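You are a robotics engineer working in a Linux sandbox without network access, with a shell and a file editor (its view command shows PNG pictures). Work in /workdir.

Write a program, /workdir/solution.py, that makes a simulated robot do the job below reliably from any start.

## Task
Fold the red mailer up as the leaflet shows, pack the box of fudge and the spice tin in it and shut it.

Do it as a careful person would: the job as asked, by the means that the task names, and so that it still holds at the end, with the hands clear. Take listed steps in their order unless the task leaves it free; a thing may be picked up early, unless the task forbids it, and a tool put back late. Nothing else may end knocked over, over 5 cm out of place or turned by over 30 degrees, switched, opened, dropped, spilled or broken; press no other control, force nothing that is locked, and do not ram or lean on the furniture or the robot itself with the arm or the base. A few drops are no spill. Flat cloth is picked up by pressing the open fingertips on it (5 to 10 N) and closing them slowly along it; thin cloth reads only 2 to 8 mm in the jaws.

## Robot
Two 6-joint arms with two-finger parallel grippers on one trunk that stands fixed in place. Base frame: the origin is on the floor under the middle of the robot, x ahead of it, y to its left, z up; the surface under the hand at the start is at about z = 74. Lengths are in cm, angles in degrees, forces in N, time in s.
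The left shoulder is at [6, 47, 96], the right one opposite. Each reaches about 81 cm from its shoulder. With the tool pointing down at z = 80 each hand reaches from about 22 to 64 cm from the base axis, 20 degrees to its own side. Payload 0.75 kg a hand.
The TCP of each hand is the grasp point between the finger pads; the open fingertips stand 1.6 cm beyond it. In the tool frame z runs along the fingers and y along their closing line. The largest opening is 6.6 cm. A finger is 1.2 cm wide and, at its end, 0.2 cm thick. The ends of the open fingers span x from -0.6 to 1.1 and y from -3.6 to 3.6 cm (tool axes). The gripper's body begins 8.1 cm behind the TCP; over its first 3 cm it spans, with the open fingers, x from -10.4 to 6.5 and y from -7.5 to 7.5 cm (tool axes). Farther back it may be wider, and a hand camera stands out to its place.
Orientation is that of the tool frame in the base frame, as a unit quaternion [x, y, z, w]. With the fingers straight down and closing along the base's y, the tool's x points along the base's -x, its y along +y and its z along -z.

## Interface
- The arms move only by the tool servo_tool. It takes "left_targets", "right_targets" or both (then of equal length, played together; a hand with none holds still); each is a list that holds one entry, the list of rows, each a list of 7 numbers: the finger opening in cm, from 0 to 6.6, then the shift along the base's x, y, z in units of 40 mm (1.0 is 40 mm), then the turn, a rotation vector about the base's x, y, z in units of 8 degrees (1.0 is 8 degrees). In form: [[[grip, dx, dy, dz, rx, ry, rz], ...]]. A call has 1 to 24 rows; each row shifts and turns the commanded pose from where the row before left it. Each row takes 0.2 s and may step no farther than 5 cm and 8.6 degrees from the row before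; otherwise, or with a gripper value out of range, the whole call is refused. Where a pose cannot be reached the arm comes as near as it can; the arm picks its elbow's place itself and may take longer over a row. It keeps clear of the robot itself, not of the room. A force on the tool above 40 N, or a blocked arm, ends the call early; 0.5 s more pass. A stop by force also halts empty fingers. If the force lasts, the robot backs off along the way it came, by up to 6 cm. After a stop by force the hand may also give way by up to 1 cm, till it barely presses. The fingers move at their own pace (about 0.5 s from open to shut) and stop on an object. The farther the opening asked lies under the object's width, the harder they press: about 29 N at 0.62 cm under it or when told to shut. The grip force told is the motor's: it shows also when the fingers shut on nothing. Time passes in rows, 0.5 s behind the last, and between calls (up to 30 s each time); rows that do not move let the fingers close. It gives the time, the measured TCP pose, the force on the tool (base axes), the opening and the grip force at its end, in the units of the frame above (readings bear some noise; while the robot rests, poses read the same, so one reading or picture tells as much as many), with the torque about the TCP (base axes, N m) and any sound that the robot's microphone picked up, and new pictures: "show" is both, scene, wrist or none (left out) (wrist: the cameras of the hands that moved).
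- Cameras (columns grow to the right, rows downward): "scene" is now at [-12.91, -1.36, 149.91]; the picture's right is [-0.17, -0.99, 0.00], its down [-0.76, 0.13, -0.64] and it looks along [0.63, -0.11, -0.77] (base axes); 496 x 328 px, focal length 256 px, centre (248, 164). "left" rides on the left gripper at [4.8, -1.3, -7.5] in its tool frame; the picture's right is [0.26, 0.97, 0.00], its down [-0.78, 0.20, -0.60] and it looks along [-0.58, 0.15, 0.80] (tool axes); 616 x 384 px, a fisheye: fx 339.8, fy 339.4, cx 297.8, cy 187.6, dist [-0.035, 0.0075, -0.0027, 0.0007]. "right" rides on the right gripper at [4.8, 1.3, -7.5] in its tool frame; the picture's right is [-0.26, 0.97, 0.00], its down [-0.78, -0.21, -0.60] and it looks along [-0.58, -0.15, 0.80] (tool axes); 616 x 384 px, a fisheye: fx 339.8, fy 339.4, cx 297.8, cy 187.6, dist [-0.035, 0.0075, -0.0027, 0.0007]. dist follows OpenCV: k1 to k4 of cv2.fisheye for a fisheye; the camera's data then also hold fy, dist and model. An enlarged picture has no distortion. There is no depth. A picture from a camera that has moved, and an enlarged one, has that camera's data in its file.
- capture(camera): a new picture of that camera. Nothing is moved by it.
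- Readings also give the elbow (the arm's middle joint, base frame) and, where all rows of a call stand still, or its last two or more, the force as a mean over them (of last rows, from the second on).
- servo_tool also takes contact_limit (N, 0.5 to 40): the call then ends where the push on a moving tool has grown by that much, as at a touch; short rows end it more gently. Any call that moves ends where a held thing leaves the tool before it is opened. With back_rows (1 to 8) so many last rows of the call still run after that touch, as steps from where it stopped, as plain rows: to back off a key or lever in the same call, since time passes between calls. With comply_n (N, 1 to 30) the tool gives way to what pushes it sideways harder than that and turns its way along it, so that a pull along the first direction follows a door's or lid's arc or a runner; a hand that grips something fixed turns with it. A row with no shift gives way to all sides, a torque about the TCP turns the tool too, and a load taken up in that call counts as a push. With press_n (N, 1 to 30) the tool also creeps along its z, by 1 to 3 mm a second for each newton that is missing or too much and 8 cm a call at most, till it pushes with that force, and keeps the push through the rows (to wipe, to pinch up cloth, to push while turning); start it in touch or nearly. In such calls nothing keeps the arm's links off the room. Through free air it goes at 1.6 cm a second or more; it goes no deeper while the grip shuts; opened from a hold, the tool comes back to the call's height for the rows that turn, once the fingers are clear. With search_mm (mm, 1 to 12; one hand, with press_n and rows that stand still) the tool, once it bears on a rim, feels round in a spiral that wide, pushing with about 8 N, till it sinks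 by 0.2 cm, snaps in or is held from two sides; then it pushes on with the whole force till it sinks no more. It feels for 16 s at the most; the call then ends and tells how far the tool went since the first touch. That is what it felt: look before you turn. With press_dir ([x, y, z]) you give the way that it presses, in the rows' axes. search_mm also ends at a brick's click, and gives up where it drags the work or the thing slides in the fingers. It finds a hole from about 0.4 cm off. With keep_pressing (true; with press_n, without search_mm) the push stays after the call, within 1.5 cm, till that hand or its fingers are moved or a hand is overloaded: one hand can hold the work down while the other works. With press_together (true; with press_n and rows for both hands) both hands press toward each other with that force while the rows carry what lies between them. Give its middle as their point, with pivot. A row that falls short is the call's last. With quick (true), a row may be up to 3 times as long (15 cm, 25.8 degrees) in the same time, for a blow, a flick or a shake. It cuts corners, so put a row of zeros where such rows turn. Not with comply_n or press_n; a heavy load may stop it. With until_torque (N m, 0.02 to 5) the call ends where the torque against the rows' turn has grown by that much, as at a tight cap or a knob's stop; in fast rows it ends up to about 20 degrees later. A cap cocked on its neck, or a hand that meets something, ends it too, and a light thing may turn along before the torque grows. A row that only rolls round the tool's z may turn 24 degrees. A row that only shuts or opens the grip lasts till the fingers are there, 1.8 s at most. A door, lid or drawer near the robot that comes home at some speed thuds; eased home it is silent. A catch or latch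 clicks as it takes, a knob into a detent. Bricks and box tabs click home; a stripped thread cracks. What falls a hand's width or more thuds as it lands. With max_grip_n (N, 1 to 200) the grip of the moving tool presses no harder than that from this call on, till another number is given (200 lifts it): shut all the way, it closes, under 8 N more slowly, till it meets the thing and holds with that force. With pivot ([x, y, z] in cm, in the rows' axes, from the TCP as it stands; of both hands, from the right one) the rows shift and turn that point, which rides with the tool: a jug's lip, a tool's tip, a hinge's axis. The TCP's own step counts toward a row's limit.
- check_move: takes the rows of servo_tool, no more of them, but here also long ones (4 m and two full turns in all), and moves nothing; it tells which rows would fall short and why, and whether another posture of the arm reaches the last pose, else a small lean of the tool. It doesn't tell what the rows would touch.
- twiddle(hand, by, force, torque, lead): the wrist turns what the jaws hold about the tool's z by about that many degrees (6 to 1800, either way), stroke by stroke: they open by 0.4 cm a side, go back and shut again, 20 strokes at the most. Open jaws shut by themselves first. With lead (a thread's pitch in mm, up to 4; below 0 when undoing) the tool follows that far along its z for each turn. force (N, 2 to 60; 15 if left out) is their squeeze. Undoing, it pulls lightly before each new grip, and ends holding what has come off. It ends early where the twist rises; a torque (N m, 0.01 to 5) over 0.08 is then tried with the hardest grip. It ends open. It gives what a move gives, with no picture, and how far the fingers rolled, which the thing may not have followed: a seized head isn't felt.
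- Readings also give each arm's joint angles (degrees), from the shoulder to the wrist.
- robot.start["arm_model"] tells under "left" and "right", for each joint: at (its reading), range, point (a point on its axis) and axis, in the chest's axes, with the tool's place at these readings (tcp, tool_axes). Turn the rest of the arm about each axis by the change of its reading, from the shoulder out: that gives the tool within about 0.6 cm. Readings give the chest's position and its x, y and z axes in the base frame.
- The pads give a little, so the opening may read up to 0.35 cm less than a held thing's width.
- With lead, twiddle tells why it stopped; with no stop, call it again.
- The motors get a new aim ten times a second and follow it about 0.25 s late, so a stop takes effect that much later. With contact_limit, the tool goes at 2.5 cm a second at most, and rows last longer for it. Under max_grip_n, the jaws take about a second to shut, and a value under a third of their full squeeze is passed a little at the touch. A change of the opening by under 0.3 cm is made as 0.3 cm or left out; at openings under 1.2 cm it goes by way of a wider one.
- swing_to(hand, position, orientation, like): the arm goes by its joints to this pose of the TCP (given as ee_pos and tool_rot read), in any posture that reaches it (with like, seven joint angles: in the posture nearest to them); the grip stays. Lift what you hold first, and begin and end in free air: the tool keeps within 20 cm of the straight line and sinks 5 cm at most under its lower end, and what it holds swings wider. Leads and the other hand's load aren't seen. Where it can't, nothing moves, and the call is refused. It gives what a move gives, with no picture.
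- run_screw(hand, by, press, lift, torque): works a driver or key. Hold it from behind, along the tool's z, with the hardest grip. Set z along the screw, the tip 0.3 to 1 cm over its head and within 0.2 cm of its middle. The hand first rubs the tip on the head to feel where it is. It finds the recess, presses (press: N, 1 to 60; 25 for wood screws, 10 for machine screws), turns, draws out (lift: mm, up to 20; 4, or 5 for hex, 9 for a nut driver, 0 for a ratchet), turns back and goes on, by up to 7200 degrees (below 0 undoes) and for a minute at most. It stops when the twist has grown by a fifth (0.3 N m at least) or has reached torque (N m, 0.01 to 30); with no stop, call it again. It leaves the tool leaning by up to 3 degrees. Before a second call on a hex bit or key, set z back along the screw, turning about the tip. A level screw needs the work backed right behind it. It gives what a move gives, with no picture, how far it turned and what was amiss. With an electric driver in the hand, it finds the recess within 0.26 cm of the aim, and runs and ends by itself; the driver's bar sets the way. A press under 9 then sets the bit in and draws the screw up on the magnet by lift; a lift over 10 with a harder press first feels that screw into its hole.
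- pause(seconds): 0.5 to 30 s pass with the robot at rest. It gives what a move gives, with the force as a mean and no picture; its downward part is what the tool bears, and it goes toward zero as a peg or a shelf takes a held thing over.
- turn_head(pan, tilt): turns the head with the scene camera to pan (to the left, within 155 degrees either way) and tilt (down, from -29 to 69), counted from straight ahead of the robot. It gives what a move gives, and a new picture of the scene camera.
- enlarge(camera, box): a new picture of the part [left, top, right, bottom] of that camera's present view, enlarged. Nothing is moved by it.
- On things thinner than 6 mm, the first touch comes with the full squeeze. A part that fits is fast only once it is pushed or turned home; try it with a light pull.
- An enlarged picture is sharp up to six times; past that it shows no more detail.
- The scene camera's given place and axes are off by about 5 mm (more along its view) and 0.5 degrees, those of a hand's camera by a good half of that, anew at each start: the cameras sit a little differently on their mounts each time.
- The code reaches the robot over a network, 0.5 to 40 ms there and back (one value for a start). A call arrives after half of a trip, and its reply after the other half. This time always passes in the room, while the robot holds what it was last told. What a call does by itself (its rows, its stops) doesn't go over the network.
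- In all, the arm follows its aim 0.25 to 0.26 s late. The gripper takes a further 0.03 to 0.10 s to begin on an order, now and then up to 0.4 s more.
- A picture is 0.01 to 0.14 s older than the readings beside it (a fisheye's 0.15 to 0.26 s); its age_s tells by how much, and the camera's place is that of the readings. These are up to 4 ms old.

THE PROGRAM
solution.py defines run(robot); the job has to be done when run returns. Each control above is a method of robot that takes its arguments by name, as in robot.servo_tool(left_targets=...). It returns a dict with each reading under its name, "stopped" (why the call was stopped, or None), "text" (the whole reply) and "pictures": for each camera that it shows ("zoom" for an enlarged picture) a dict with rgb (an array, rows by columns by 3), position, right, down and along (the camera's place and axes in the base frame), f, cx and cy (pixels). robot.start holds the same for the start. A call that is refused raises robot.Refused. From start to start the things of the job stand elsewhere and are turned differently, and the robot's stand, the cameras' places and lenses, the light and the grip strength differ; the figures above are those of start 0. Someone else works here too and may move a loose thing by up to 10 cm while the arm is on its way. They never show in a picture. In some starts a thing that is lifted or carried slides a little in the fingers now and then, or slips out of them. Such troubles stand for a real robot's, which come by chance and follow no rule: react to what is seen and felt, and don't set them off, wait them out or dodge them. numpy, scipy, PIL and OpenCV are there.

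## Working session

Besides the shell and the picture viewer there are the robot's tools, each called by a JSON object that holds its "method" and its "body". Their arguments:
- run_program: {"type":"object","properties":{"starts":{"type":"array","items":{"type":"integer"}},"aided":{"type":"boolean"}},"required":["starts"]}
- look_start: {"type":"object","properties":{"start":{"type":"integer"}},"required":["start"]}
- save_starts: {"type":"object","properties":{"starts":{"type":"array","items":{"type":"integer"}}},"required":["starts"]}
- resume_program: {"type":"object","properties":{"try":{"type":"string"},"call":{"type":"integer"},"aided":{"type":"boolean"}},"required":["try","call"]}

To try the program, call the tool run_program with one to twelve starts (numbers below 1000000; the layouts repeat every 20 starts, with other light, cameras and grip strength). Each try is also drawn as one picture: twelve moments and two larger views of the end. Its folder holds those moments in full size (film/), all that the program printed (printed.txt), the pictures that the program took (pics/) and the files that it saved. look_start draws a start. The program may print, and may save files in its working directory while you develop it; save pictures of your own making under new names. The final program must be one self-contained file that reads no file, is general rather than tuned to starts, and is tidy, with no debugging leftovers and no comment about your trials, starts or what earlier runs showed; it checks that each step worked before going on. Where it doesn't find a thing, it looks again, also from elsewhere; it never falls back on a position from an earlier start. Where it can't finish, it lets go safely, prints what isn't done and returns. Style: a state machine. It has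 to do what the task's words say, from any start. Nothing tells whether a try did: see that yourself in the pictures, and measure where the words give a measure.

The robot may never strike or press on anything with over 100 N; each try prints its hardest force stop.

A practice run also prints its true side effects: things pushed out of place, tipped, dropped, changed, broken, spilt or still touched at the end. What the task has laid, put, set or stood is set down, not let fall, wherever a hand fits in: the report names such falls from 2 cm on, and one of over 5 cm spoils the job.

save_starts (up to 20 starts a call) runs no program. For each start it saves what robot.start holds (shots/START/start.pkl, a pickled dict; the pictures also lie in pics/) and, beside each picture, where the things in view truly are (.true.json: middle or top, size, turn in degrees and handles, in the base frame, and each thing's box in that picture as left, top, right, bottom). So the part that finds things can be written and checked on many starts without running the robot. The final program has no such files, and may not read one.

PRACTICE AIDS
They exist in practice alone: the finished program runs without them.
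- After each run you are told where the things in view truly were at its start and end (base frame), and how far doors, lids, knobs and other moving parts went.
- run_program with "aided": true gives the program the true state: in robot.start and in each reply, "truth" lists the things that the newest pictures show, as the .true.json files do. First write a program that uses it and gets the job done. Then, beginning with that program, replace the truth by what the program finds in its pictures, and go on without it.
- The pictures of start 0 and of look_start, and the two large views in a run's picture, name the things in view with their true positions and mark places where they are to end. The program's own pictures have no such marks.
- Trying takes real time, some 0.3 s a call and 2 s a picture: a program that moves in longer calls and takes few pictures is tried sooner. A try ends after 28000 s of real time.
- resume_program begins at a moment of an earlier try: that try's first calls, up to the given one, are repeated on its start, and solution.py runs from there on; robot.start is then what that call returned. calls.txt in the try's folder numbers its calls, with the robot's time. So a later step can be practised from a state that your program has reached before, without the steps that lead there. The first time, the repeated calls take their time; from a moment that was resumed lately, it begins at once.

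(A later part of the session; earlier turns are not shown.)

```bash
cd /workdir; cat src/a_core.py src/b_arms.py
```

```text
import re
from collections import namedtuple
from functools import lru_cache

import cv2
import numpy as np
from scipy.spatial.transform import Rotation

# --------------------------------------------------------------------------
# Geometry (cm and degrees throughout)
# --------------------------------------------------------------------------
TABLE = 74.0
UP = np.array([0.0, 0.0, 1.0])
HANDS = ("left", "right")


class Trouble(Exception):
    """A step did not go as planned."""


def unit(v):
    v = np.asarray(v, float)
    return v / np.linalg.norm(v)


def sind(a):
    return np.sin(np.radians(a))


def cosd(a):
    return np.cos(np.radians(a))


def wrap(a, period=360.0):
    return (a + period / 2) % period - period / 2


def rot_x(a):
    c, s = cosd(a), sind(a)
    return np.array([[1, 0, 0], [0, c, -s], [0, s, c]])


def rot_y(a):
    c, s = cosd(a), sind(a)
    return np.array([[c, 0, s], [0, 1, 0], [-s, 0, c]])


def rot_z(a):
    c, s = cosd(a), sind(a)
    return np.array([[c, -s, 0], [s, c, 0], [0, 0, 1]])


def from_rotvec(w):
    return cv2.Rodrigues(np.radians(np.asarray(w, float)))[0]


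def to_rotvec(R):
    return np.degrees(Rotation.from_matrix(R).as_rotvec())


def robust_fit(misfit, x, doubt, widths):
    """Gauss-Newton steps on misfit(x), with x near zero by `doubt` and misfits beyond `widths` counting less.

    Returns x, its weight matrix and the misfits.
    """
    doubt = np.asarray(doubt, float)
    for width in widths:
        r = misfit(x)
        J = np.column_stack([(misfit(x + 1e-3 * d) - r) / 1e-3 for d in np.diag(doubt)])
        step = np.zeros(len(x))
        for _ in range(6):
            weight = 1 / (1 + ((r + J @ step) / width) ** 2)
            H = J.T @ (weight[:, None] * J) + np.eye(len(x))
            step = -np.linalg.solve(H, J.T @ (weight * r) + x / doubt)
        x = x + step * doubt
    return x, H / np.outer(doubt, doubt), misfit(x)


def tool_frame(z, y):
    """Tool axes with the fingers along z and closing as nearly along y as can be."""
    z = unit(z)
    y = unit(np.asarray(y, float) - z * (z @ y))
    return np.column_stack([np.cross(y, z), y, z])


def steps_between(a, b, step, turn):
    need = max(np.linalg.norm(b[0] - a[0]) / step, np.linalg.norm(to_rotvec(b[1] @ a[1].T)) / turn)
    return max(1, int(np.ceil(need - 1e-6)))


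def through(poses, step=1.0, turn=6.0):
    """Poses (p, R, opening) on straight lines through some poses, the first left out."""
    way = []
    for a, b in zip(poses, poses[1:]):
        n, w = steps_between(a, b, step, turn), to_rotvec(b[1] @ a[1].T)
        way += [(a[0] + (b[0] - a[0]) * f, from_rotvec(w * f) @ a[1], a[2] + (b[2] - a[2]) * f) for f in np.arange(1, n + 1) / n]
    return way


def moved(pose, shift, opening=None):
    return pose[0] + shift, pose[1], pose[2] if opening is None else opening


# --------------------------------------------------------------------------
# Arm kinematics
# --------------------------------------------------------------------------
MIRROR = {"left": -1.0, "right": 1.0}
SHOULDER = {"left": np.array([6.0, 47.0, 96.0]), "right": np.array([6.0, -47.0, 96.0])}
UPPER_ARM = np.array([6.0, 0.0, 30.0])
FOREARM = 30.0
WRIST_TO_TCP = 20.0
FLANGE = np.array([[0.0, 0, 1], [0, 1, 0], [-1, 0, 0]])
JOINT_RANGE = np.array([[-170, 170], [-100, 66], [16, 172], [-168, 168], [9, 121], [-168, 168]], float)


def arm_chain(hand, q):
    """TCP, tool axes, joint axes and a point on each joint axis."""
    s = MIRROR[hand]
    waist = rot_z(s * q[0])
    upper = waist @ rot_y(q[1])
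    fore = upper @ rot_y(q[2] - 90)
    rolled = fore @ rot_x(s * q[3])
    bent = rolled @ rot_y(q[4])
    elbow = SHOULDER[hand] + upper @ UPPER_ARM
    wrist = elbow + FOREARM * fore[:, 0]
    axes = np.array([s * UP, waist[:, 1], waist[:, 1], s * fore[:, 0], rolled[:, 1], s * bent[:, 0]])
    points = np.array([SHOULDER[hand], SHOULDER[hand], elbow, wrist, wrist, wrist])
    return wrist + WRIST_TO_TCP * bent[:, 0], bent @ rot_x(s * q[5]) @ FLANGE, axes, points


def forward(hand, q):
    return arm_chain(hand, q)[:2]


def inverse(hand, p, R):
    """Joint angles for a pose (elbow up, wrist bent forward), or None if it is too far."""
    s = MIRROR[hand]
    w = p - WRIST_TO_TCP * R[:, 2] - SHOULDER[hand]
    a, d = np.linalg.norm(UPPER_ARM), np.linalg.norm(w)
    if not 10.0 < d < a + FOREARM - 0.01:
        return None
    waist = np.degrees(np.arctan2(w[1], w[0]))
    rise = np.degrees(np.arcsin(w[2] / d))
    upper = rise + np.degrees(np.arccos((a * a + d * d - FOREARM**2) / (2 * a * d)))
    fore = rise - np.degrees(np.arccos((FOREARM**2 + d * d - a * a) / (2 * FOREARM * d)))
    shoulder = np.degrees(np.arctan2(UPPER_ARM[2], UPPER_ARM[0])) - upper
    W = (rot_z(waist) @ rot_y(-fore)).T @ R @ FLANGE.T
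    wrist = np.degrees([np.arctan2(W[1, 0], -W[2, 0]), np.arccos(np.clip(W[0, 0], -1, 1)), np.arctan2(W[0, 1], W[0, 2])])
    return np.array([s * waist, shoulder, 90 - fore - shoulder, s * wrist[0], wrist[1], s * wrist[2]])


def joint_margin(q):
    """Degrees left to the nearest end of the joints' working ranges."""
    return -99.0 if q is None else float(min((q - JOINT_RANGE[:, 0]).min(), (JOINT_RANGE[:, 1] - q).min()))


# --------------------------------------------------------------------------
# The shape of a hand, for keeping clear
# --------------------------------------------------------------------------
OPEN, SHUT = 6.6, 0.0
TIP = np.array([0.25, 0.0, 1.6])
PLATFORM_EDGE, PLATFORM_TOP = 17.0, 83.3


def hand_boxes(opening):
    """(low corner, high corner) of the boxes that make up a hand, in tool axes."""
    boxes = [((-2.3, -7.5, -10.2), (2.3, 7.5, -7.6)), ((-12.0, -2.4, -13.5), (-2.3, 2.4, -8.6)),
             ((2.3, -2.6, -10.0), (6.5, 2.6, -7.0)), ((-3.0, -3.0, -23.0), (3.0, 3.0, -10.2))]
    for low, high, half, thick in ((0.4, 1.6, 0.8, 0.45), (-1.4, 0.4, 1.3, 1.05), (-3.2, -1.4, 1.9, 1.7), (-7.6, -3.2, 2.6, 2.3)):
        boxes.append(((0.25 - half, opening / 2, low), (0.25 + half, opening / 2 + thick, high)))
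        boxes.append(((0.25 - half, -opening / 2 - thick, low), (0.25 + half, -opening / 2, high)))
    return np.array(boxes)


@lru_cache(maxsize=None)
def hand_points(opening):
    """Points along the edges of a hand's boxes."""
    points = []
    for low, high in hand_boxes(opening):
        grid = np.stack(np.meshgrid(*[np.linspace(a, b, 2 + int((b - a) / 2.2)) for a, b in zip(low, high)]), -1).reshape(-1, 3)
        points.append(grid[((grid == low) | (grid == high)).sum(1) >= 2])
    return np.concatenate(points)


def hand_cloud(pose):
    return pose[0] + hand_points(round(float(pose[2]), 1)) @ pose[1].T


def distance_to_hand(points, pose):
    """Distance of the nearest of some points from a hand at (p, R, opening); below 0 inside it."""
    boxes = hand_boxes(pose[2])
    local = ((points - pose[0]) @ pose[1])[:, None]
    gap = np.maximum(boxes[:, 0] - local, local - boxes[:, 1])
    return float((np.linalg.norm(np.maximum(gap, 0), axis=-1) + np.minimum(gap.max(-1), 0)).min())


def hands_gap(a, b):
    return min(distance_to_hand(hand_cloud(a), b), distance_to_hand(hand_cloud(b), a))


def platform_gap(pose):
    cloud = hand_cloud(pose)
    return float(np.maximum(cloud[:, 0] - PLATFORM_EDGE, cloud[:, 2] - PLATFORM_TOP).min())


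def hand_frame(lean, closing, camera):
    """Tool axes for a hand that leans by the level vector `lean` (degrees), its fisheye on the side `camera`."""
    angle = np.linalg.norm(lean)
    R = tool_frame(-UP * cosd(angle) - np.asarray(lean) / max(angle, 1e-9) * sind(angle), closing)
    return R if R[:, 0] @ camera > 0 else R @ rot_z(180)


def tips_at(point, R, opening=SHUT, finger=None):
    """The pose with the fingertips' middle at a point, or the pad's tip of the finger on the side `finger`."""
    tip = TIP if finger is None else TIP + [0, np.sign(R[:, 1] @ finger) * opening / 2, 0]
    return point - R @ tip, R, opening


# --------------------------------------------------------------------------
# Moving the soft arms precisely
# --------------------------------------------------------------------------
STICTION = np.array([0.15, 0.96, 0.40, 0.22, 0.27, 0.21])
CREEP = np.array([0.1, 0.04, 0.14, 0.25, 0.4, 0.5])
ROW_SHIFT, ROW_TURN = 4.9, 8.4
BODY_MARGIN = 1.0


def sag(hand, q):
    """How far gravity draws each joint from its aim."""
    _, R, axes, points = arm_chain(hand, q)
    lever = np.cross(-UP, axes)
    upper, fore, tool = lever @ (points[2] - points[1]) / 30, lever @ (points[3] - points[2]) / 30, lever @ R[:, 2]
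    return np.array([0, 0.67 * upper[1] + 0.98 * fore[1], 0.35 * fore[2], 0.43 * tool[3], 0.47 * tool[4], 0])


class Arm:
    """One arm: what it was told, where it is, and what its readings are off by."""

    def __init__(self, hand, reading):
        self.hand = hand
        self.zero, self.base, self.tool, self.mount = np.zeros(6), np.zeros(3), np.zeros(3), np.zeros(6)
        self.lag = np.zeros(6)
        self.sent = (np.array(reading[hand + "_ee_pos"]), Rotation.from_quat(reading[hand + "_tool_rot"]).as_matrix())
        self.time = reading["t"]
        self.read(reading)
        self.grip = min(OPEN, self.width)
        self.goal = self.q.copy()
        self.learn()

    def read(self, reading):
        self.read_pose = (np.array(reading[self.hand + "_ee_pos"]),
                          Rotation.from_quat(reading[self.hand + "_tool_rot"]).as_matrix())
        q = inverse(self.hand, *self.read_pose)
        self.q = np.delete(reading[self.hand + "_joint angles"], 2) if q is None else q
        self.force = np.array(reading[self.hand + "_wrist_force"])
        self.width = reading[self.hand + "_grip_width"]

    def place(self, q):
        """Where the tool truly is when the joints read q."""
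        p, R = forward(self.hand, q + self.zero)
        return p + self.base + R @ self.tool, R

    def joints(self, p, R):
        """What the joints read when the tool truly is at a pose, or None."""
        q = inverse(self.hand, p - self.base - R @ self.tool, R)
        return None if q is None else q - self.zero

    def camera(self, picture, q):
        """A picture of this hand's camera, with the camera's true place."""
        local, (p, R) = shifted(in_axes(picture, *forward(self.hand, q)), self.mount), self.place(q)
        return in_axes(local, -R.T @ p, R.T)

    @property
    def pose(self):
        return *self.place(self.q), self.grip

    @property
    def tips(self):
        p, R, _ = self.pose
        return p + R @ TIP

    @property
    def target(self):
        """Where the tool was last meant to go."""
        return *self.place(self.goal), self.grip

    def learn(self):
        """With the hand in free air: note the offset between commands and the motors' aim."""
        p, R = forward(self.hand, self.q - self.lag - sag(self.hand, self.q))
        self.offset = (p - self.sent[0], self.sent[1].T @ R)

    def halt(self, grip):
        """After a stop, the motors aim at where the arm stands."""
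        self.goal, self.grip = self.q.copy(), grip
        self.lag = np.clip(-sag(self.hand, self.q), -STICTION, STICTION)
        self.learn()

    def rest(self, until):
        """Standing joints creep toward their aim."""
        eased = self.lag * np.exp(-CREEP * max(0.0, until - self.time))
        self.goal = self.goal + eased - self.lag
        self.lag, self.time = eased, until

    def solve(self, p, R):
        q = self.joints(p, R)
        if joint_margin(q) < -2:
            raise Trouble(f"the {self.hand} hand cannot reach {np.round(p, 1)}")
        return q

    def can_reach(self, poses, margin=2.0):
        """Whether the joints and the robot's own body let the hand get to all these poses."""
        for p, R, opening in poses:
            q = self.joints(p, R)
            if joint_margin(q) < margin or platform_gap((*forward(self.hand, q), opening)) < BODY_MARGIN:
                return False
        return True

    def joint_way(self, pose, start=None, step=4.0, turn=7.0):
        """Poses on the way there by the joints."""
        a, b = self.goal if start is None else self.solve(*start[:2]), self.solve(*pose[:2])
        probe = [self.place(a + (b - a) * k / 8) for k in range(9)]
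        n = 8 * max(max(np.linalg.norm(y[0] - x[0]) / step, np.linalg.norm(to_rotvec(y[1] @ x[1].T)) / turn)
                    for x, y in zip(probe, probe[1:]))
        n = max(1, int(np.ceil(max(n, np.abs(b - a).max() / 12))))
        return [(*self.place(a + (b - a) * k / n), pose[2]) for k in range(1, n + 1)]

    def aims(self, poses):
        """Commanded poses that lead the joints by their friction; the first only takes up the slack."""
        joints = [self.solve(*pose[:2]) for pose in poses]
        out = []
        for k, q in enumerate(joints):
            step = q - self.goal
            self.lag = np.where(np.abs(step) > 0.02, -np.sign(step) * STICTION, self.lag)
            for aim in ([self.goal, q] if k == 0 else [q]):
                p, R = forward(self.hand, aim - self.lag - sag(self.hand, aim))
                out.append((p - self.offset[0], R @ self.offset[1].T))
            self.goal = q
        return out


class Rig:
    """Both arms and the cameras."""

    def __init__(self, robot):
        self.robot = robot
        self.reply, self.time = robot.start, robot.start["t"]
        self.arms = {hand: Arm(hand, robot.start) for hand in HANDS}

    def __getitem__(self, hand):
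        return self.arms[hand]

    def call(self, tool, **arguments):
        self.reply = getattr(self.robot, tool)(**arguments)
        if "left_ee_pos" in self.reply:
            self.time = self.reply["t"]
            for arm in self.arms.values():
                arm.read(self.reply)
        return self.reply

    def check(self, ways):
        """Refuse ways that are out of reach or bring the hands into each other."""
        for hand, way in ways.items():
            for pose in way:
                self[hand].solve(*pose[:2])
        limit = min(0.2, hands_gap(self["left"].pose, self["right"].pose) - 0.2)
        for k in range(max(map(len, ways.values()))):
            if hands_gap(*[ways[hand][k] if hand in ways else self[hand].pose for hand in HANDS]) < limit:
                raise Trouble("the hands would meet")

    def follow(self, ways, free=False, settle=0, carrying=False, **options):
        """Lead the hands through lists of true poses (p, R, opening), one pose a row.

        free says that the hands end in free air. Returns why the motion was stopped, or None.
        """
        count = max(map(len, ways.values()))
        ways = {hand: list(way) + [way[-1]] * (count - len(way) + settle) for hand, way in ways.items()}
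        self.check(ways)
        aims, grips, rows, steps = {}, {}, {hand: [] for hand in ways}, []
        for hand, way in ways.items():
            self[hand].rest(self.time)
            aims[hand], grips[hand] = self[hand].aims(way), [self[hand].grip] + [pose[2] for pose in way]
        for k in range(count + settle + 1):
            parts = max(steps_between(self[h].sent, aims[h][k], ROW_SHIFT, ROW_TURN) for h in ways)
            steps += [k] * parts
            for hand in ways:
                arm, (p, R) = self[hand], aims[hand][k]
                row = [grips[hand][k], *((p - arm.sent[0]) / 4 / parts), *(to_rotvec(R @ arm.sent[1].T) / 8 / parts)]
                rows[hand] += [[float(x) for x in row]] * parts
                arm.sent, arm.grip = (p, R), grips[hand][k]
        size, show = int(np.ceil(len(steps) / np.ceil(len(steps) / 24))), options.pop("show", None)
        for first in range(0, len(steps), size):
            batch = {hand + "_targets": [rows[hand][first:first + size]] for hand in ways}
            if show and first + size >= len(steps):
                batch["show"] = show
            reply = self.call("servo_tool", **batch, **options)
            stopped = reply["stopped"] or ("a move fell short" if "out of reach" in reply["text"] else None)
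            if stopped:
                row = re.search(r"row (\d+)", stopped)
                done = steps[min(first + (int(row[1]) - 1 if row else 0), len(steps) - 1)]
                for hand in ways:
                    self[hand].halt(grips[hand][done])
                if "held thing" in stopped and not carrying:
                    done = min(max(1, done - 1), count + settle - 1)
                    return self.follow({hand: way[done:] for hand, way in ways.items()}, free, **options) if done else None
                if "contact_limit" not in options:
                    raise Trouble(stopped)
                break
        for hand in ways:
            arm = self[hand]
            arm.time = self.time
            if free or options.get("press_n"):
                arm.goal = arm.q.copy()
                arm.learn()
        return self.reply["stopped"]

    def line(self, hand, *poses, step=1.0, turn=6.0, **options):
        """Straight lines from pose to pose."""
        return self.follow({hand: through([self[hand].target, *poses], step, turn)}, **options)

    def travel(self, goals, **options):
        """Through free air by the joints."""
        return self.follow({hand: self[hand].joint_way(pose) for hand, pose in goals.items()}, free=True, **options)

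    def press(self, hand, force, direction=-UP, rows=6, **options):
        """Creep along a direction until the hand pushes with this force."""
        arm = self[hand]
        self.call("servo_tool", **{hand + "_targets": [[[float(arm.grip)] + [0.0] * 6] * rows]},
                  press_n=force, press_dir=[float(x) for x in direction], **options)
        arm.goal, arm.time = arm.q.copy(), self.time
        arm.learn()
        return self.reply["stopped"]


    def nudge(self, hand, shift):
        """Move a hand's command by a small step, whatever holds the hand back."""
        arm = self[hand]
        rows = [[float(x) for x in (arm.grip, *(shift / 8), 0, 0, 0)]] * 2
        stopped = self.call("servo_tool", **{hand + "_targets": [rows]})["stopped"]
        arm.sent, arm.goal, arm.time = (arm.sent[0] + shift, arm.sent[1]), arm.q.copy(), self.time
        if stopped:
            arm.halt(arm.grip)
            raise Trouble(stopped)
```

```bash
cd /workdir; cat src/c_model.py src/d_calib.py src/e_eyes.py
```

```text
# --------------------------------------------------------------------------
# The mailer: panels of the blank in its own axes (u across, v toward the lid)
# --------------------------------------------------------------------------
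CARD = 0.28
SIDES = {"L": -1.0, "R": 1.0}


def build_panels():
    """name: (parent, point on the crease, crease axis, outline)."""

    def both(half):
        return half + [(-u, v) for u, v in half[::-1]]

    panels = {
        "base": (None, None, None, both([(8.83, -5.4), (8.83, 5.4)])),
        "front": ("base", (0, -5.4), (-1, 0), both([(0.4, -10.85), (0.85, -11.2), (1.1, -11.9), (8.48, -11.9), (8.48, -5.4)])),
        "back": ("base", (0, 5.4), (1, 0), both([(8.48, 5.4), (8.48, 11.9)])),
        "lid": ("back", (0, 11.9), (1, 0), both([(7.75, 11.9), (7.75, 22.38)])),
        "flap": ("lid", (0, 22.38), (1, 0),
                 both([(7.25, 22.38), (7.25, 26.1), (7.05, 27.0), (6.6, 27.65), (5.95, 28.1), (5.1, 28.28)])),
    }
    ear = [(8.48, 5.75), (13.1, 5.75), (13.45, 6.1), (13.45, 10.1), (11.0, 11.55), (8.48, 11.65)]
    wing = [(7.75, 12.2), (8.6, 12.35), (9.7, 12.85), (11.0, 13.85), (12.2, 15.1), (13.3, 16.55), (13.3, 19.8), (7.75, 21.75)]
    for side, s in SIDES.items():
        for name, parent, outline in (
            ("back ear", "back", ear),
            ("front ear", "front", [(u, -v) for u, v in ear]),
            ("outer", "base", [(8.83, -5.52), (15.33, -5.52), (15.33, 5.52), (8.83, 5.52)]),
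            ("top", "outer " + side, [(15.33, -5.12), (16.02, -5.12), (16.02, 5.12), (15.33, 5.12)]),
            ("inner", "top " + side, [(16.02, -5.12), (22.28, -4.85), (22.28, 4.85), (16.02, 5.12)]),
            ("wing", "lid", wing),
        ):
            panels[f"{name} {side}"] = (parent, (s * outline[0][0], 0), (0, -s), [(s * u, v) for u, v in outline])
    return panels


PANELS = build_panels()


def outline_edges(outline):
    """(start, end, outward normal) of each edge of an outline."""
    outline = np.array(outline, float)
    turn = np.sign(cv2.contourArea(outline.astype("f4"), True))
    return [(a, b, turn * unit([b[1] - a[1], a[0] - b[0]])) for a, b in zip(outline, np.roll(outline, -1, 0))]


def edge_samples(step=0.45):
    """Panel number, place and outward normal of points along all panels' edges, the tabs left out."""
    rows = [(k, *(a + (b - a) * f), 0.0, *normal, 0.0)
            for k, panel in enumerate(PANELS.values()) for a, b, normal in outline_edges(panel[3])
            for count in [max(1, int(np.linalg.norm(b - a) / step))] for f in (np.arange(count) + 0.5) / count]
    rows = np.array([row for row in rows if not (abs(row[1]) > 22 and 1.5 < abs(row[2]) < 4.2)])
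    return rows[:, 0].astype(int), rows[:, 1:4], rows[:, 4:]


def outline_grid(outline, step=0.8):
    """Points spread over a panel and along its edges."""
    outline = np.array(outline, "f4")
    grid = np.stack(np.meshgrid(*[np.linspace(a, b, 2 + int((b - a) / step)) for a, b in zip(outline.min(0), outline.max(0))]), -1)
    inside = [p for p in grid.reshape(-1, 2).tolist() if cv2.pointPolygonTest(outline, p, True) > -0.01]
    return np.pad(np.concatenate([inside, outline]), ((0, 0), (0, 1)))


EDGE_PANEL, EDGE_POINT, EDGE_NORMAL = edge_samples()
PANEL_GRID = {name: outline_grid(panel[3]) for name, panel in PANELS.items()}
PANEL_BOUNDS = [np.array([(*normal, -normal @ a) for a, _, normal in outline_edges(cv2.convexHull(np.array(panel[3], "f4"))[:, 0])])
                for panel in PANELS.values()]


class Mailer:
    """Where the mailer lies and how far each crease is folded."""

    def __init__(self, x, y, yaw, angles=None):
        self.x, self.y, self.yaw = x, y, yaw
        self.angles = dict.fromkeys(PANELS, 0.0) | (angles or {})

    @property
    def axes(self):
        return rot_z(self.yaw)

    def at(self, u, v, height=0.0):
        return np.array([self.x, self.y, TABLE]) + self.axes @ [u, v, height]

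    def changed(self, shift=(0.0, 0.0, 0.0), angles=None):
        return Mailer(self.x + shift[0], self.y + shift[1], self.yaw + shift[2], self.angles | (angles or {}))

    def panel_poses(self):
        """For each panel, (R, t) that take its flat mid-plane points to the base frame."""
        poses = {}
        for name, (parent, point, axis, _) in PANELS.items():
            if parent is None:
                poses[name] = (self.axes, self.at(0, 0, CARD / 2))
            elif self.angles[name] == 0:
                poses[name] = poses[parent]
            else:
                R, t = poses[parent]
                fold, crease = from_rotvec(self.angles[name] * np.array([*axis, 0.0])), np.array([*point, 0.0])
                poses[name] = (R @ fold, t + R @ (crease - fold @ crease))
        return poses

    def edges(self, eye, which=slice(None)):
        """Points, tangents and outward normals of the panels' edges, on the faces turned to an eye."""
        R, t = (np.array(part)[EDGE_PANEL[which]] for part in zip(*self.panel_poses().values()))
        points, normals = np.einsum("nij,nj->ni", R, EDGE_POINT[which]) + t, np.einsum("nij,nj->ni", R, EDGE_NORMAL[which])
        face = R[:, :, 2] * np.sign(((eye - points) * R[:, :, 2]).sum(1, keepdims=True))
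        return points + face * CARD / 2, np.cross(face, normals), normals

    def ray_hits(self, eye, points):
        """For each panel and ray from an eye through a point: where they meet (1 is at the point), or infinity."""
        hits = []
        for (R, t), bounds in zip(self.panel_poses().values(), PANEL_BOUNDS):
            origin, rays = (eye - t) @ R, (points - eye) @ R
            reach = (np.sign(origin[2]) * CARD / 2 - origin[2]) / (rays[:, 2] + 1e-12)
            inside = ((origin[:2] + reach[:, None] * rays[:, :2]) @ bounds[:, :2].T + bounds[:, 2]).max(1) <= 0
            hits.append(np.where(inside & (reach > 0), reach, np.inf))
        return np.array(hits)

    def silhouette(self, eye):
        """Which edge points have no other panel just beyond them, as seen from an eye."""
        points, tangents, normals = self.edges(eye)
        across = np.cross(points - eye, tangents)
        across /= np.linalg.norm(across, axis=1, keepdims=True)
        slant = (across * normals).sum(1, keepdims=True)
        free = np.isinf(self.ray_hits(eye, points + 0.4 * np.sign(slant) * across)).all(0)
        return np.flatnonzero(free & (np.abs(slant[:, 0]) > 0.15))

    def clearance(self, poses, panels=None):
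        """How near a hand comes, in any of some poses, to the panels that stand up."""
        points = [PANEL_GRID[name] @ R.T + t for name, (R, t) in self.panel_poses().items()
                  if R[2, 2] < 0.95 and (panels is None or name in panels)]
        return min(distance_to_hand(np.concatenate(points), pose) for pose in poses) - CARD / 2 if points else np.inf

# --------------------------------------------------------------------------
# Cameras and calibration against the flat blank
# --------------------------------------------------------------------------
def project(camera, points):
    """Pixel places of points."""
    d = np.asarray(points) - camera["position"]
    x, y, z = d @ camera["right"], d @ camera["down"], d @ camera["along"]
    if camera.get("model") == "fisheye":
        r = np.hypot(x, y) + 1e-9
        angle = np.arctan2(r, z)
        scale = angle * np.polyval([*camera["dist"][::-1], 1.0], angle * angle) / r
        return np.stack([camera["cx"] + camera["f"] * x * scale, camera["cy"] + camera["fy"] * y * scale], -1) - 0.5
    z = np.maximum(z, 1e-3)
    return np.stack([camera["cx"] + camera["f"] * x / z, camera["cy"] + camera["f"] * y / z], -1) - 0.5


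def shifted(camera, x):
    """The camera moved by x[:3] and turned about its own place by the rotation vector x[3:]."""
    R = from_rotvec(x[3:])
    return {**camera, "position": np.asarray(camera["position"]) + x[:3],
            **{axis: R @ np.asarray(camera[axis]) for axis in ("right", "down", "along")}}


def in_axes(camera, p, R):
    """The camera as given in the axes R that stand at p."""
    return {**camera, "position": R.T @ (camera["position"] - p), **{axis: R.T @ camera[axis] for axis in ("right", "down", "along")}}


def sample(image, xy):
    return cv2.remap(image, xy[..., 0].astype("f4"), xy[..., 1].astype("f4"), cv2.INTER_LINEAR,
                     borderMode=cv2.BORDER_CONSTANT, borderValue=np.nan)


def is_red(rgb):
    return (rgb[..., 0] - rgb[..., 1] > 0.22 * (rgb[..., 0] + rgb[..., 1] + 20)) & (rgb[..., 2] > 0.55 * rgb[..., 1])


def is_green(rgb):
    return (rgb[..., 1] > 1.06 * rgb[..., 0]) & (rgb[..., 1] > 0.92 * rgb[..., 2]) & (rgb[..., 1] > 45)


def is_hand(rgb):
    return (np.ptp(rgb, axis=-1) < 0.3 * rgb.max(-1) + 6) & (rgb.max(-1) < 125) & ~is_green(rgb)


def is_backdrop(rgb):
    return (rgb[..., 0] - rgb[..., 1] < 0.08 * (rgb[..., 0] + rgb[..., 1] + 20)) & ~is_hand(rgb)


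def redness(rgb):
    return ((rgb[..., :1] - rgb[..., 1:2]) / (rgb[..., :1] + rgb[..., 1:2] + 20)) * 150


def smoothed(picture, gains=1.0):
    return {**picture, **{key: np.array(picture[key], float) for key in ("position", "right", "down", "along")},
            "image": cv2.GaussianBlur((picture["rgb"] * gains).astype("f4"), (0, 0), 0.7)}


def find_edges(camera, points, tangents, outward, reach, inside, outside, measure=None):
    """Search across some edges for a step from one kind of colour to another.

    Returns which of the points have one, where it lies in the picture, and the direction across it.
    """
    start = project(camera, points)
    along = project(camera, points + 0.02 * tangents) - start
    across = np.stack([along[:, 1], -along[:, 0]], 1) / (np.linalg.norm(along, axis=1, keepdims=True) + 1e-9)
    across *= np.sign(((project(camera, points + 0.02 * outward) - start) * across).sum(1, keepdims=True))
    steps = np.arange(-reach - 3, reach + 3.1, 0.5)
    colours = sample(camera["image"], start[:, None] + steps[None, :, None] * across[:, None])
    values = measure(colours) if measure else colours
    k = np.arange(len(steps) - 12)
    score = np.nan_to_num(np.linalg.norm(values[:, k + 8] - values[:, k + 4], axis=-1))
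    score *= inside(colours[:, k]) * outside(colours[:, k + 12]) * np.exp(-0.5 * (steps[k + 6] / (0.8 * reach)) ** 2)
    found = np.flatnonzero(score.max(1) > 6)
    best = score.argmax(1)[found]
    part = values[found[:, None], best[:, None] + np.arange(13)]
    rise = part[:, :1] - part[:, -1:]
    share = np.clip(((part - part[:, -1:]) * rise).sum(-1) / ((rise * rise).sum(-1) + 1e-9), 0, 1)
    return found, start[found] + (steps[best] + 0.5 * (np.nansum(share, 1) - 0.5))[:, None] * across[found], across[found]


def fit_to_edges(camera, rim, reaches, doubt, *colours):
    """The shift of a camera that lays a rim (points, tangents, outward) on its edges, and the fit's weight matrix."""
    x = np.zeros(6)
    for reach in reaches:
        found, edge, across = find_edges(shifted(camera, x), *rim, reach, *colours)
        if len(found) < 28:
            return None
        blur = max(0.5, reach / 10)
        x, weight, errors = robust_fit(lambda y: ((project(shifted(camera, y), rim[0][found]) - edge) * across).sum(1) / blur,
                                       x, doubt, (4, 2))
    return (x, weight) if np.median(np.abs(errors)) < 1.4 else None


def finger_rim():
    """The edges of the open fingers' ends, in tool axes."""
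    rim = []
    for s in (-1, 1):
        for start, way, outward, lengths in (
            ((-0.08, 3.3, 1.6), (1, 0, 0), (0, 0, 1), np.linspace(0.2, 0.85, 6)),
            ((-0.1, 3.3, 1.6), (-0.36, 0.1, -1), (-1, 0, 0), np.linspace(0.3, 4.5, 12)),
            ((0.86, 3.6, 1.6), (0.203, 0.43, -1), (1, 0, 0), np.linspace(0.4, 3.0, 8)),
        ):
            rim += [np.array([np.add(start, np.multiply(way, d)), way, outward]) * [1, s, 1] for d in lengths]
    return tuple(np.swapaxes(rim, 0, 1))


def find_mount(hand, views):
    """How a hand's camera sits on its mount, from the open fingers in its pictures."""
    fits = [fit_to_edges(in_axes(picture, *forward(hand, q)), finger_rim(), (24, 16, 10, 6, 4, 3),
                         [0.25] * 3 + [0.25] * 3, is_hand, lambda rgb: ~is_hand(rgb)) for q, picture in views]
    fits = [fit[0] for fit in fits if fit is not None]
    return np.median(fits, 0) if fits else np.zeros(6)


def fit_to_blank(camera, blank, reaches=(45, 40, 30, 20, 12, 8, 5, 4, 4), doubt=(3, 3, 3, 6, 6, 6)):
    rim = blank.edges(camera["position"], blank.silhouette(camera["position"]))
    return fit_to_edges(camera, rim, reaches, doubt, is_red, is_green, redness)


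def camera_change(camera, other):
    """The shift that takes one camera's place and axes to another's."""
    axes = [np.column_stack([c[axis] for axis in ("right", "down", "along")]) for c in (camera, other)]
    return np.r_[other["position"] - camera["position"], to_rotvec(axes[1] @ axes[0].T)]


def calibrate(rig, views, blank):
    """Find the arms' errors, the scene camera's error and the blank's place from (camera name, joints, picture) views.

    Returns the blank, the scene camera's shift and how many views of each camera agree with them.
    """
    fitted = []
    for name, q, picture in views:
        fit = fit_to_blank(picture, blank, *([(24, 16, 12, 8, 5, 4), [2.0] * 6] if name == "scene" else []))
        if fit is not None:
            spread = 2 * np.linalg.inv(fit[1]) + np.diag([0.03**2] * 3 + [0.1**2] * 3)
            fitted.append((name, q, picture, fit[0], np.linalg.cholesky(np.linalg.inv(spread)).T))
    mounts = {hand: find_mount(hand, [view[1:] for view in views if view[0] == hand]) for hand in HANDS}
    doubt = np.r_[np.tile([0.7, 0.7, 0.7, 2.5, 2.5, 3] + [0.3] * 3 + [0.15] * 3 + [0.15] * 3, 2), [0.5] * 6, 2.0, 2.0, 3.0]

    def misfit(x):
        for hand, own in zip(HANDS, (x[:15], x[15:30])):
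            rig[hand].zero, rig[hand].base, rig[hand].tool = own[:6], own[6:9], own[9:12]
            rig[hand].mount = mounts[hand] + np.r_[0, 0, 0, own[12:]]
        out, turn = [], rot_z(x[38])
        for name, q, picture, seen, weight in fitted:
            camera = shifted(picture, x[30:36]) if name == "scene" else rig[name].camera(picture, q)
            camera = in_axes(camera, blank.at(0, 0) + [x[36], x[37], 0] - turn @ blank.at(0, 0), turn)
            out.append(weight @ (camera_change(picture, camera) - seen))
        return np.concatenate(out)

    x, _, errors = robust_fit(misfit, np.zeros(39), doubt, (100, 10, 3))
    errors = np.abs(errors).reshape(-1, 6).max(1)
    good = {name: sum(f[0] == name and e < 6 for f, e in zip(fitted, errors)) for name in (*HANDS, "scene")}
    return blank.changed(x[36:]), x[30:36], good


def track(mailer, cameras, doubts, slack, loose):
    """Fit the mailer's silhouette to some pictures.

    doubts: how far each camera may be off; slack: how far the mailer may have moved (cm);
    loose: how far some creases may be off. Returns the mailer, each camera's shift and its count of fitting edge points.
    """
    names, first = list(loose), 3 + len(loose)
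    doubt = np.concatenate([[slack, slack, 5 * slack], list(loose.values()), *doubts])

    def state(y):
        return (mailer.changed(y[:3], {name: mailer.angles[name] + d for name, d in zip(names, y[3:])}),
                [shifted(camera, shift) for camera, shift in zip(cameras, y[first:].reshape(-1, 6))])

    def misfit(y):
        m, seen = state(y)
        return np.concatenate([((project(camera, m.edges(camera["position"], which)[0]) - edge) * across).sum(1) / blur
                               for camera, (which, edge, across) in zip(seen, matches)])

    x = np.zeros(len(doubt))
    for reach in [r for r in (2.4, 1.8, 1.3, 0.9, 0.6, 0.4, 0.25, 0.15, 0.15) if r <= max(0.6, 1.5 * slack)]:
        m, seen = state(x)
        matches, blur = [], max(1.0, 4 * reach)
        for camera in seen:
            which = m.silhouette(camera["position"])
            rim = m.edges(camera["position"], which)
            pixels = reach * camera["f"] / np.percentile(np.linalg.norm(rim[0] - camera["position"], axis=1), 25)
            found, edge, across = find_edges(camera, *rim, int(np.clip(pixels, 3, 45)), is_red, is_backdrop, redness)
            matches.append((which[found], edge, across))
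        x, _, errors = robust_fit(misfit, x, doubt, (1.5,))
    errors = np.split(np.abs(errors), np.cumsum([len(match[0]) for match in matches]))
    return state(x)[0], x[first:].reshape(-1, 6), [int((e < 1.5).sum()) for e in errors[:-1]]


class Eyes:
    """The cameras, with their errors taken out."""

    def __init__(self, rig):
        self.rig = rig
        self.head = smoothed(rig.reply["pictures"]["scene"])
        self.shift = np.zeros(6)

    def scene(self):
        self.head = smoothed(self.rig.call("capture", camera="scene")["pictures"]["scene"])
        return shifted(self.head, self.shift)

    def zoom(self, centre, radius):
        """An enlarged picture round a point."""
        camera, (rows, columns) = shifted(self.head, self.shift), self.head["rgb"].shape[:2]
        x, y = project(camera, centre)
        r = camera["f"] * radius / ((centre - camera["position"]) @ camera["along"])
        box = [max(0, x - 1.5 * r), max(0, y - r), min(columns, x + 1.5 * r), min(rows, y + r)]
        picture = self.rig.call("enlarge", camera="scene", box=[int(round(b)) for b in box])["pictures"]["zoom"]
        return shifted(smoothed(picture), self.shift)

    def hand(self, hand):
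        picture = smoothed(self.rig.call("capture", camera=hand)["pictures"][hand])
        return self.rig[hand].camera(picture, self.rig[hand].q)

    def calibrate(self, blank):
        """Look at the flat blank from several sides with both hands; returns where it lies."""
        rig, centre = self.rig, blank.at(0, 2)
        views = []
        for roll, inward, forward_, height in ((0, 0, 0, 90), (55, 0, 10, 86), (55, 25, -10, 88), (-35, 10, -15, 85), (-35, -15, 15, 89)):
            goals = {}
            for hand in HANDS:
                s = -MIRROR[hand]
                R = rot_x(-s * inward) @ rot_y(forward_) @ rot_z(-s * roll) @ tool_frame(-UP, [0, 1, 0])
                p = np.array([centre[0] - 1 - 3 * (roll < 0), centre[1] + s * (16 if roll > 0 else 12), height])
                for _ in range(30):
                    if rig[hand].can_reach([(p, R, OPEN)], 6):
                        break
                    p = p + unit((np.array([36, 26 * s, height]) - p))
                goals[hand] = (p, R, OPEN)
            rig.travel(goals, settle=2, show="wrist")
            views += [(hand, rig[hand].q.copy(), smoothed(rig.reply["pictures"][hand])) for hand in HANDS]
        self.shift = np.zeros(6)
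        views.append(("scene", None, self.zoom(blank.at(0, 7), 24)))
        blank, self.shift, good = calibrate(rig, views, blank)
        if min(good["left"], good["right"]) < 3 or not good["scene"]:
            raise Trouble("could not calibrate the cameras on the blank")
        return blank

    def follow_mailer(self, mailer, hands=(), slack=0.8, loose=None):
        """Where the mailer is now; each hand that looks also corrects its own place."""
        cameras = [self.zoom(mailer.at(0, 5, 2), 20)] + [self.hand(hand) for hand in hands]
        doubts = [[0.03] * 6] + [[0.2] * 3 + [0.15] * 3] * len(hands)
        mailer, shifts, counts = track(mailer, cameras, doubts, slack, loose or {})
        for hand, camera, shift in zip(hands, cameras[1:], shifts[1:]):
            arm = self.rig[hand]
            arm.base = arm.base + shift[:3] + np.cross(np.radians(shift[3:]), arm.tips - camera["position"])
        self.last = (shifts, counts)
        return mailer
```

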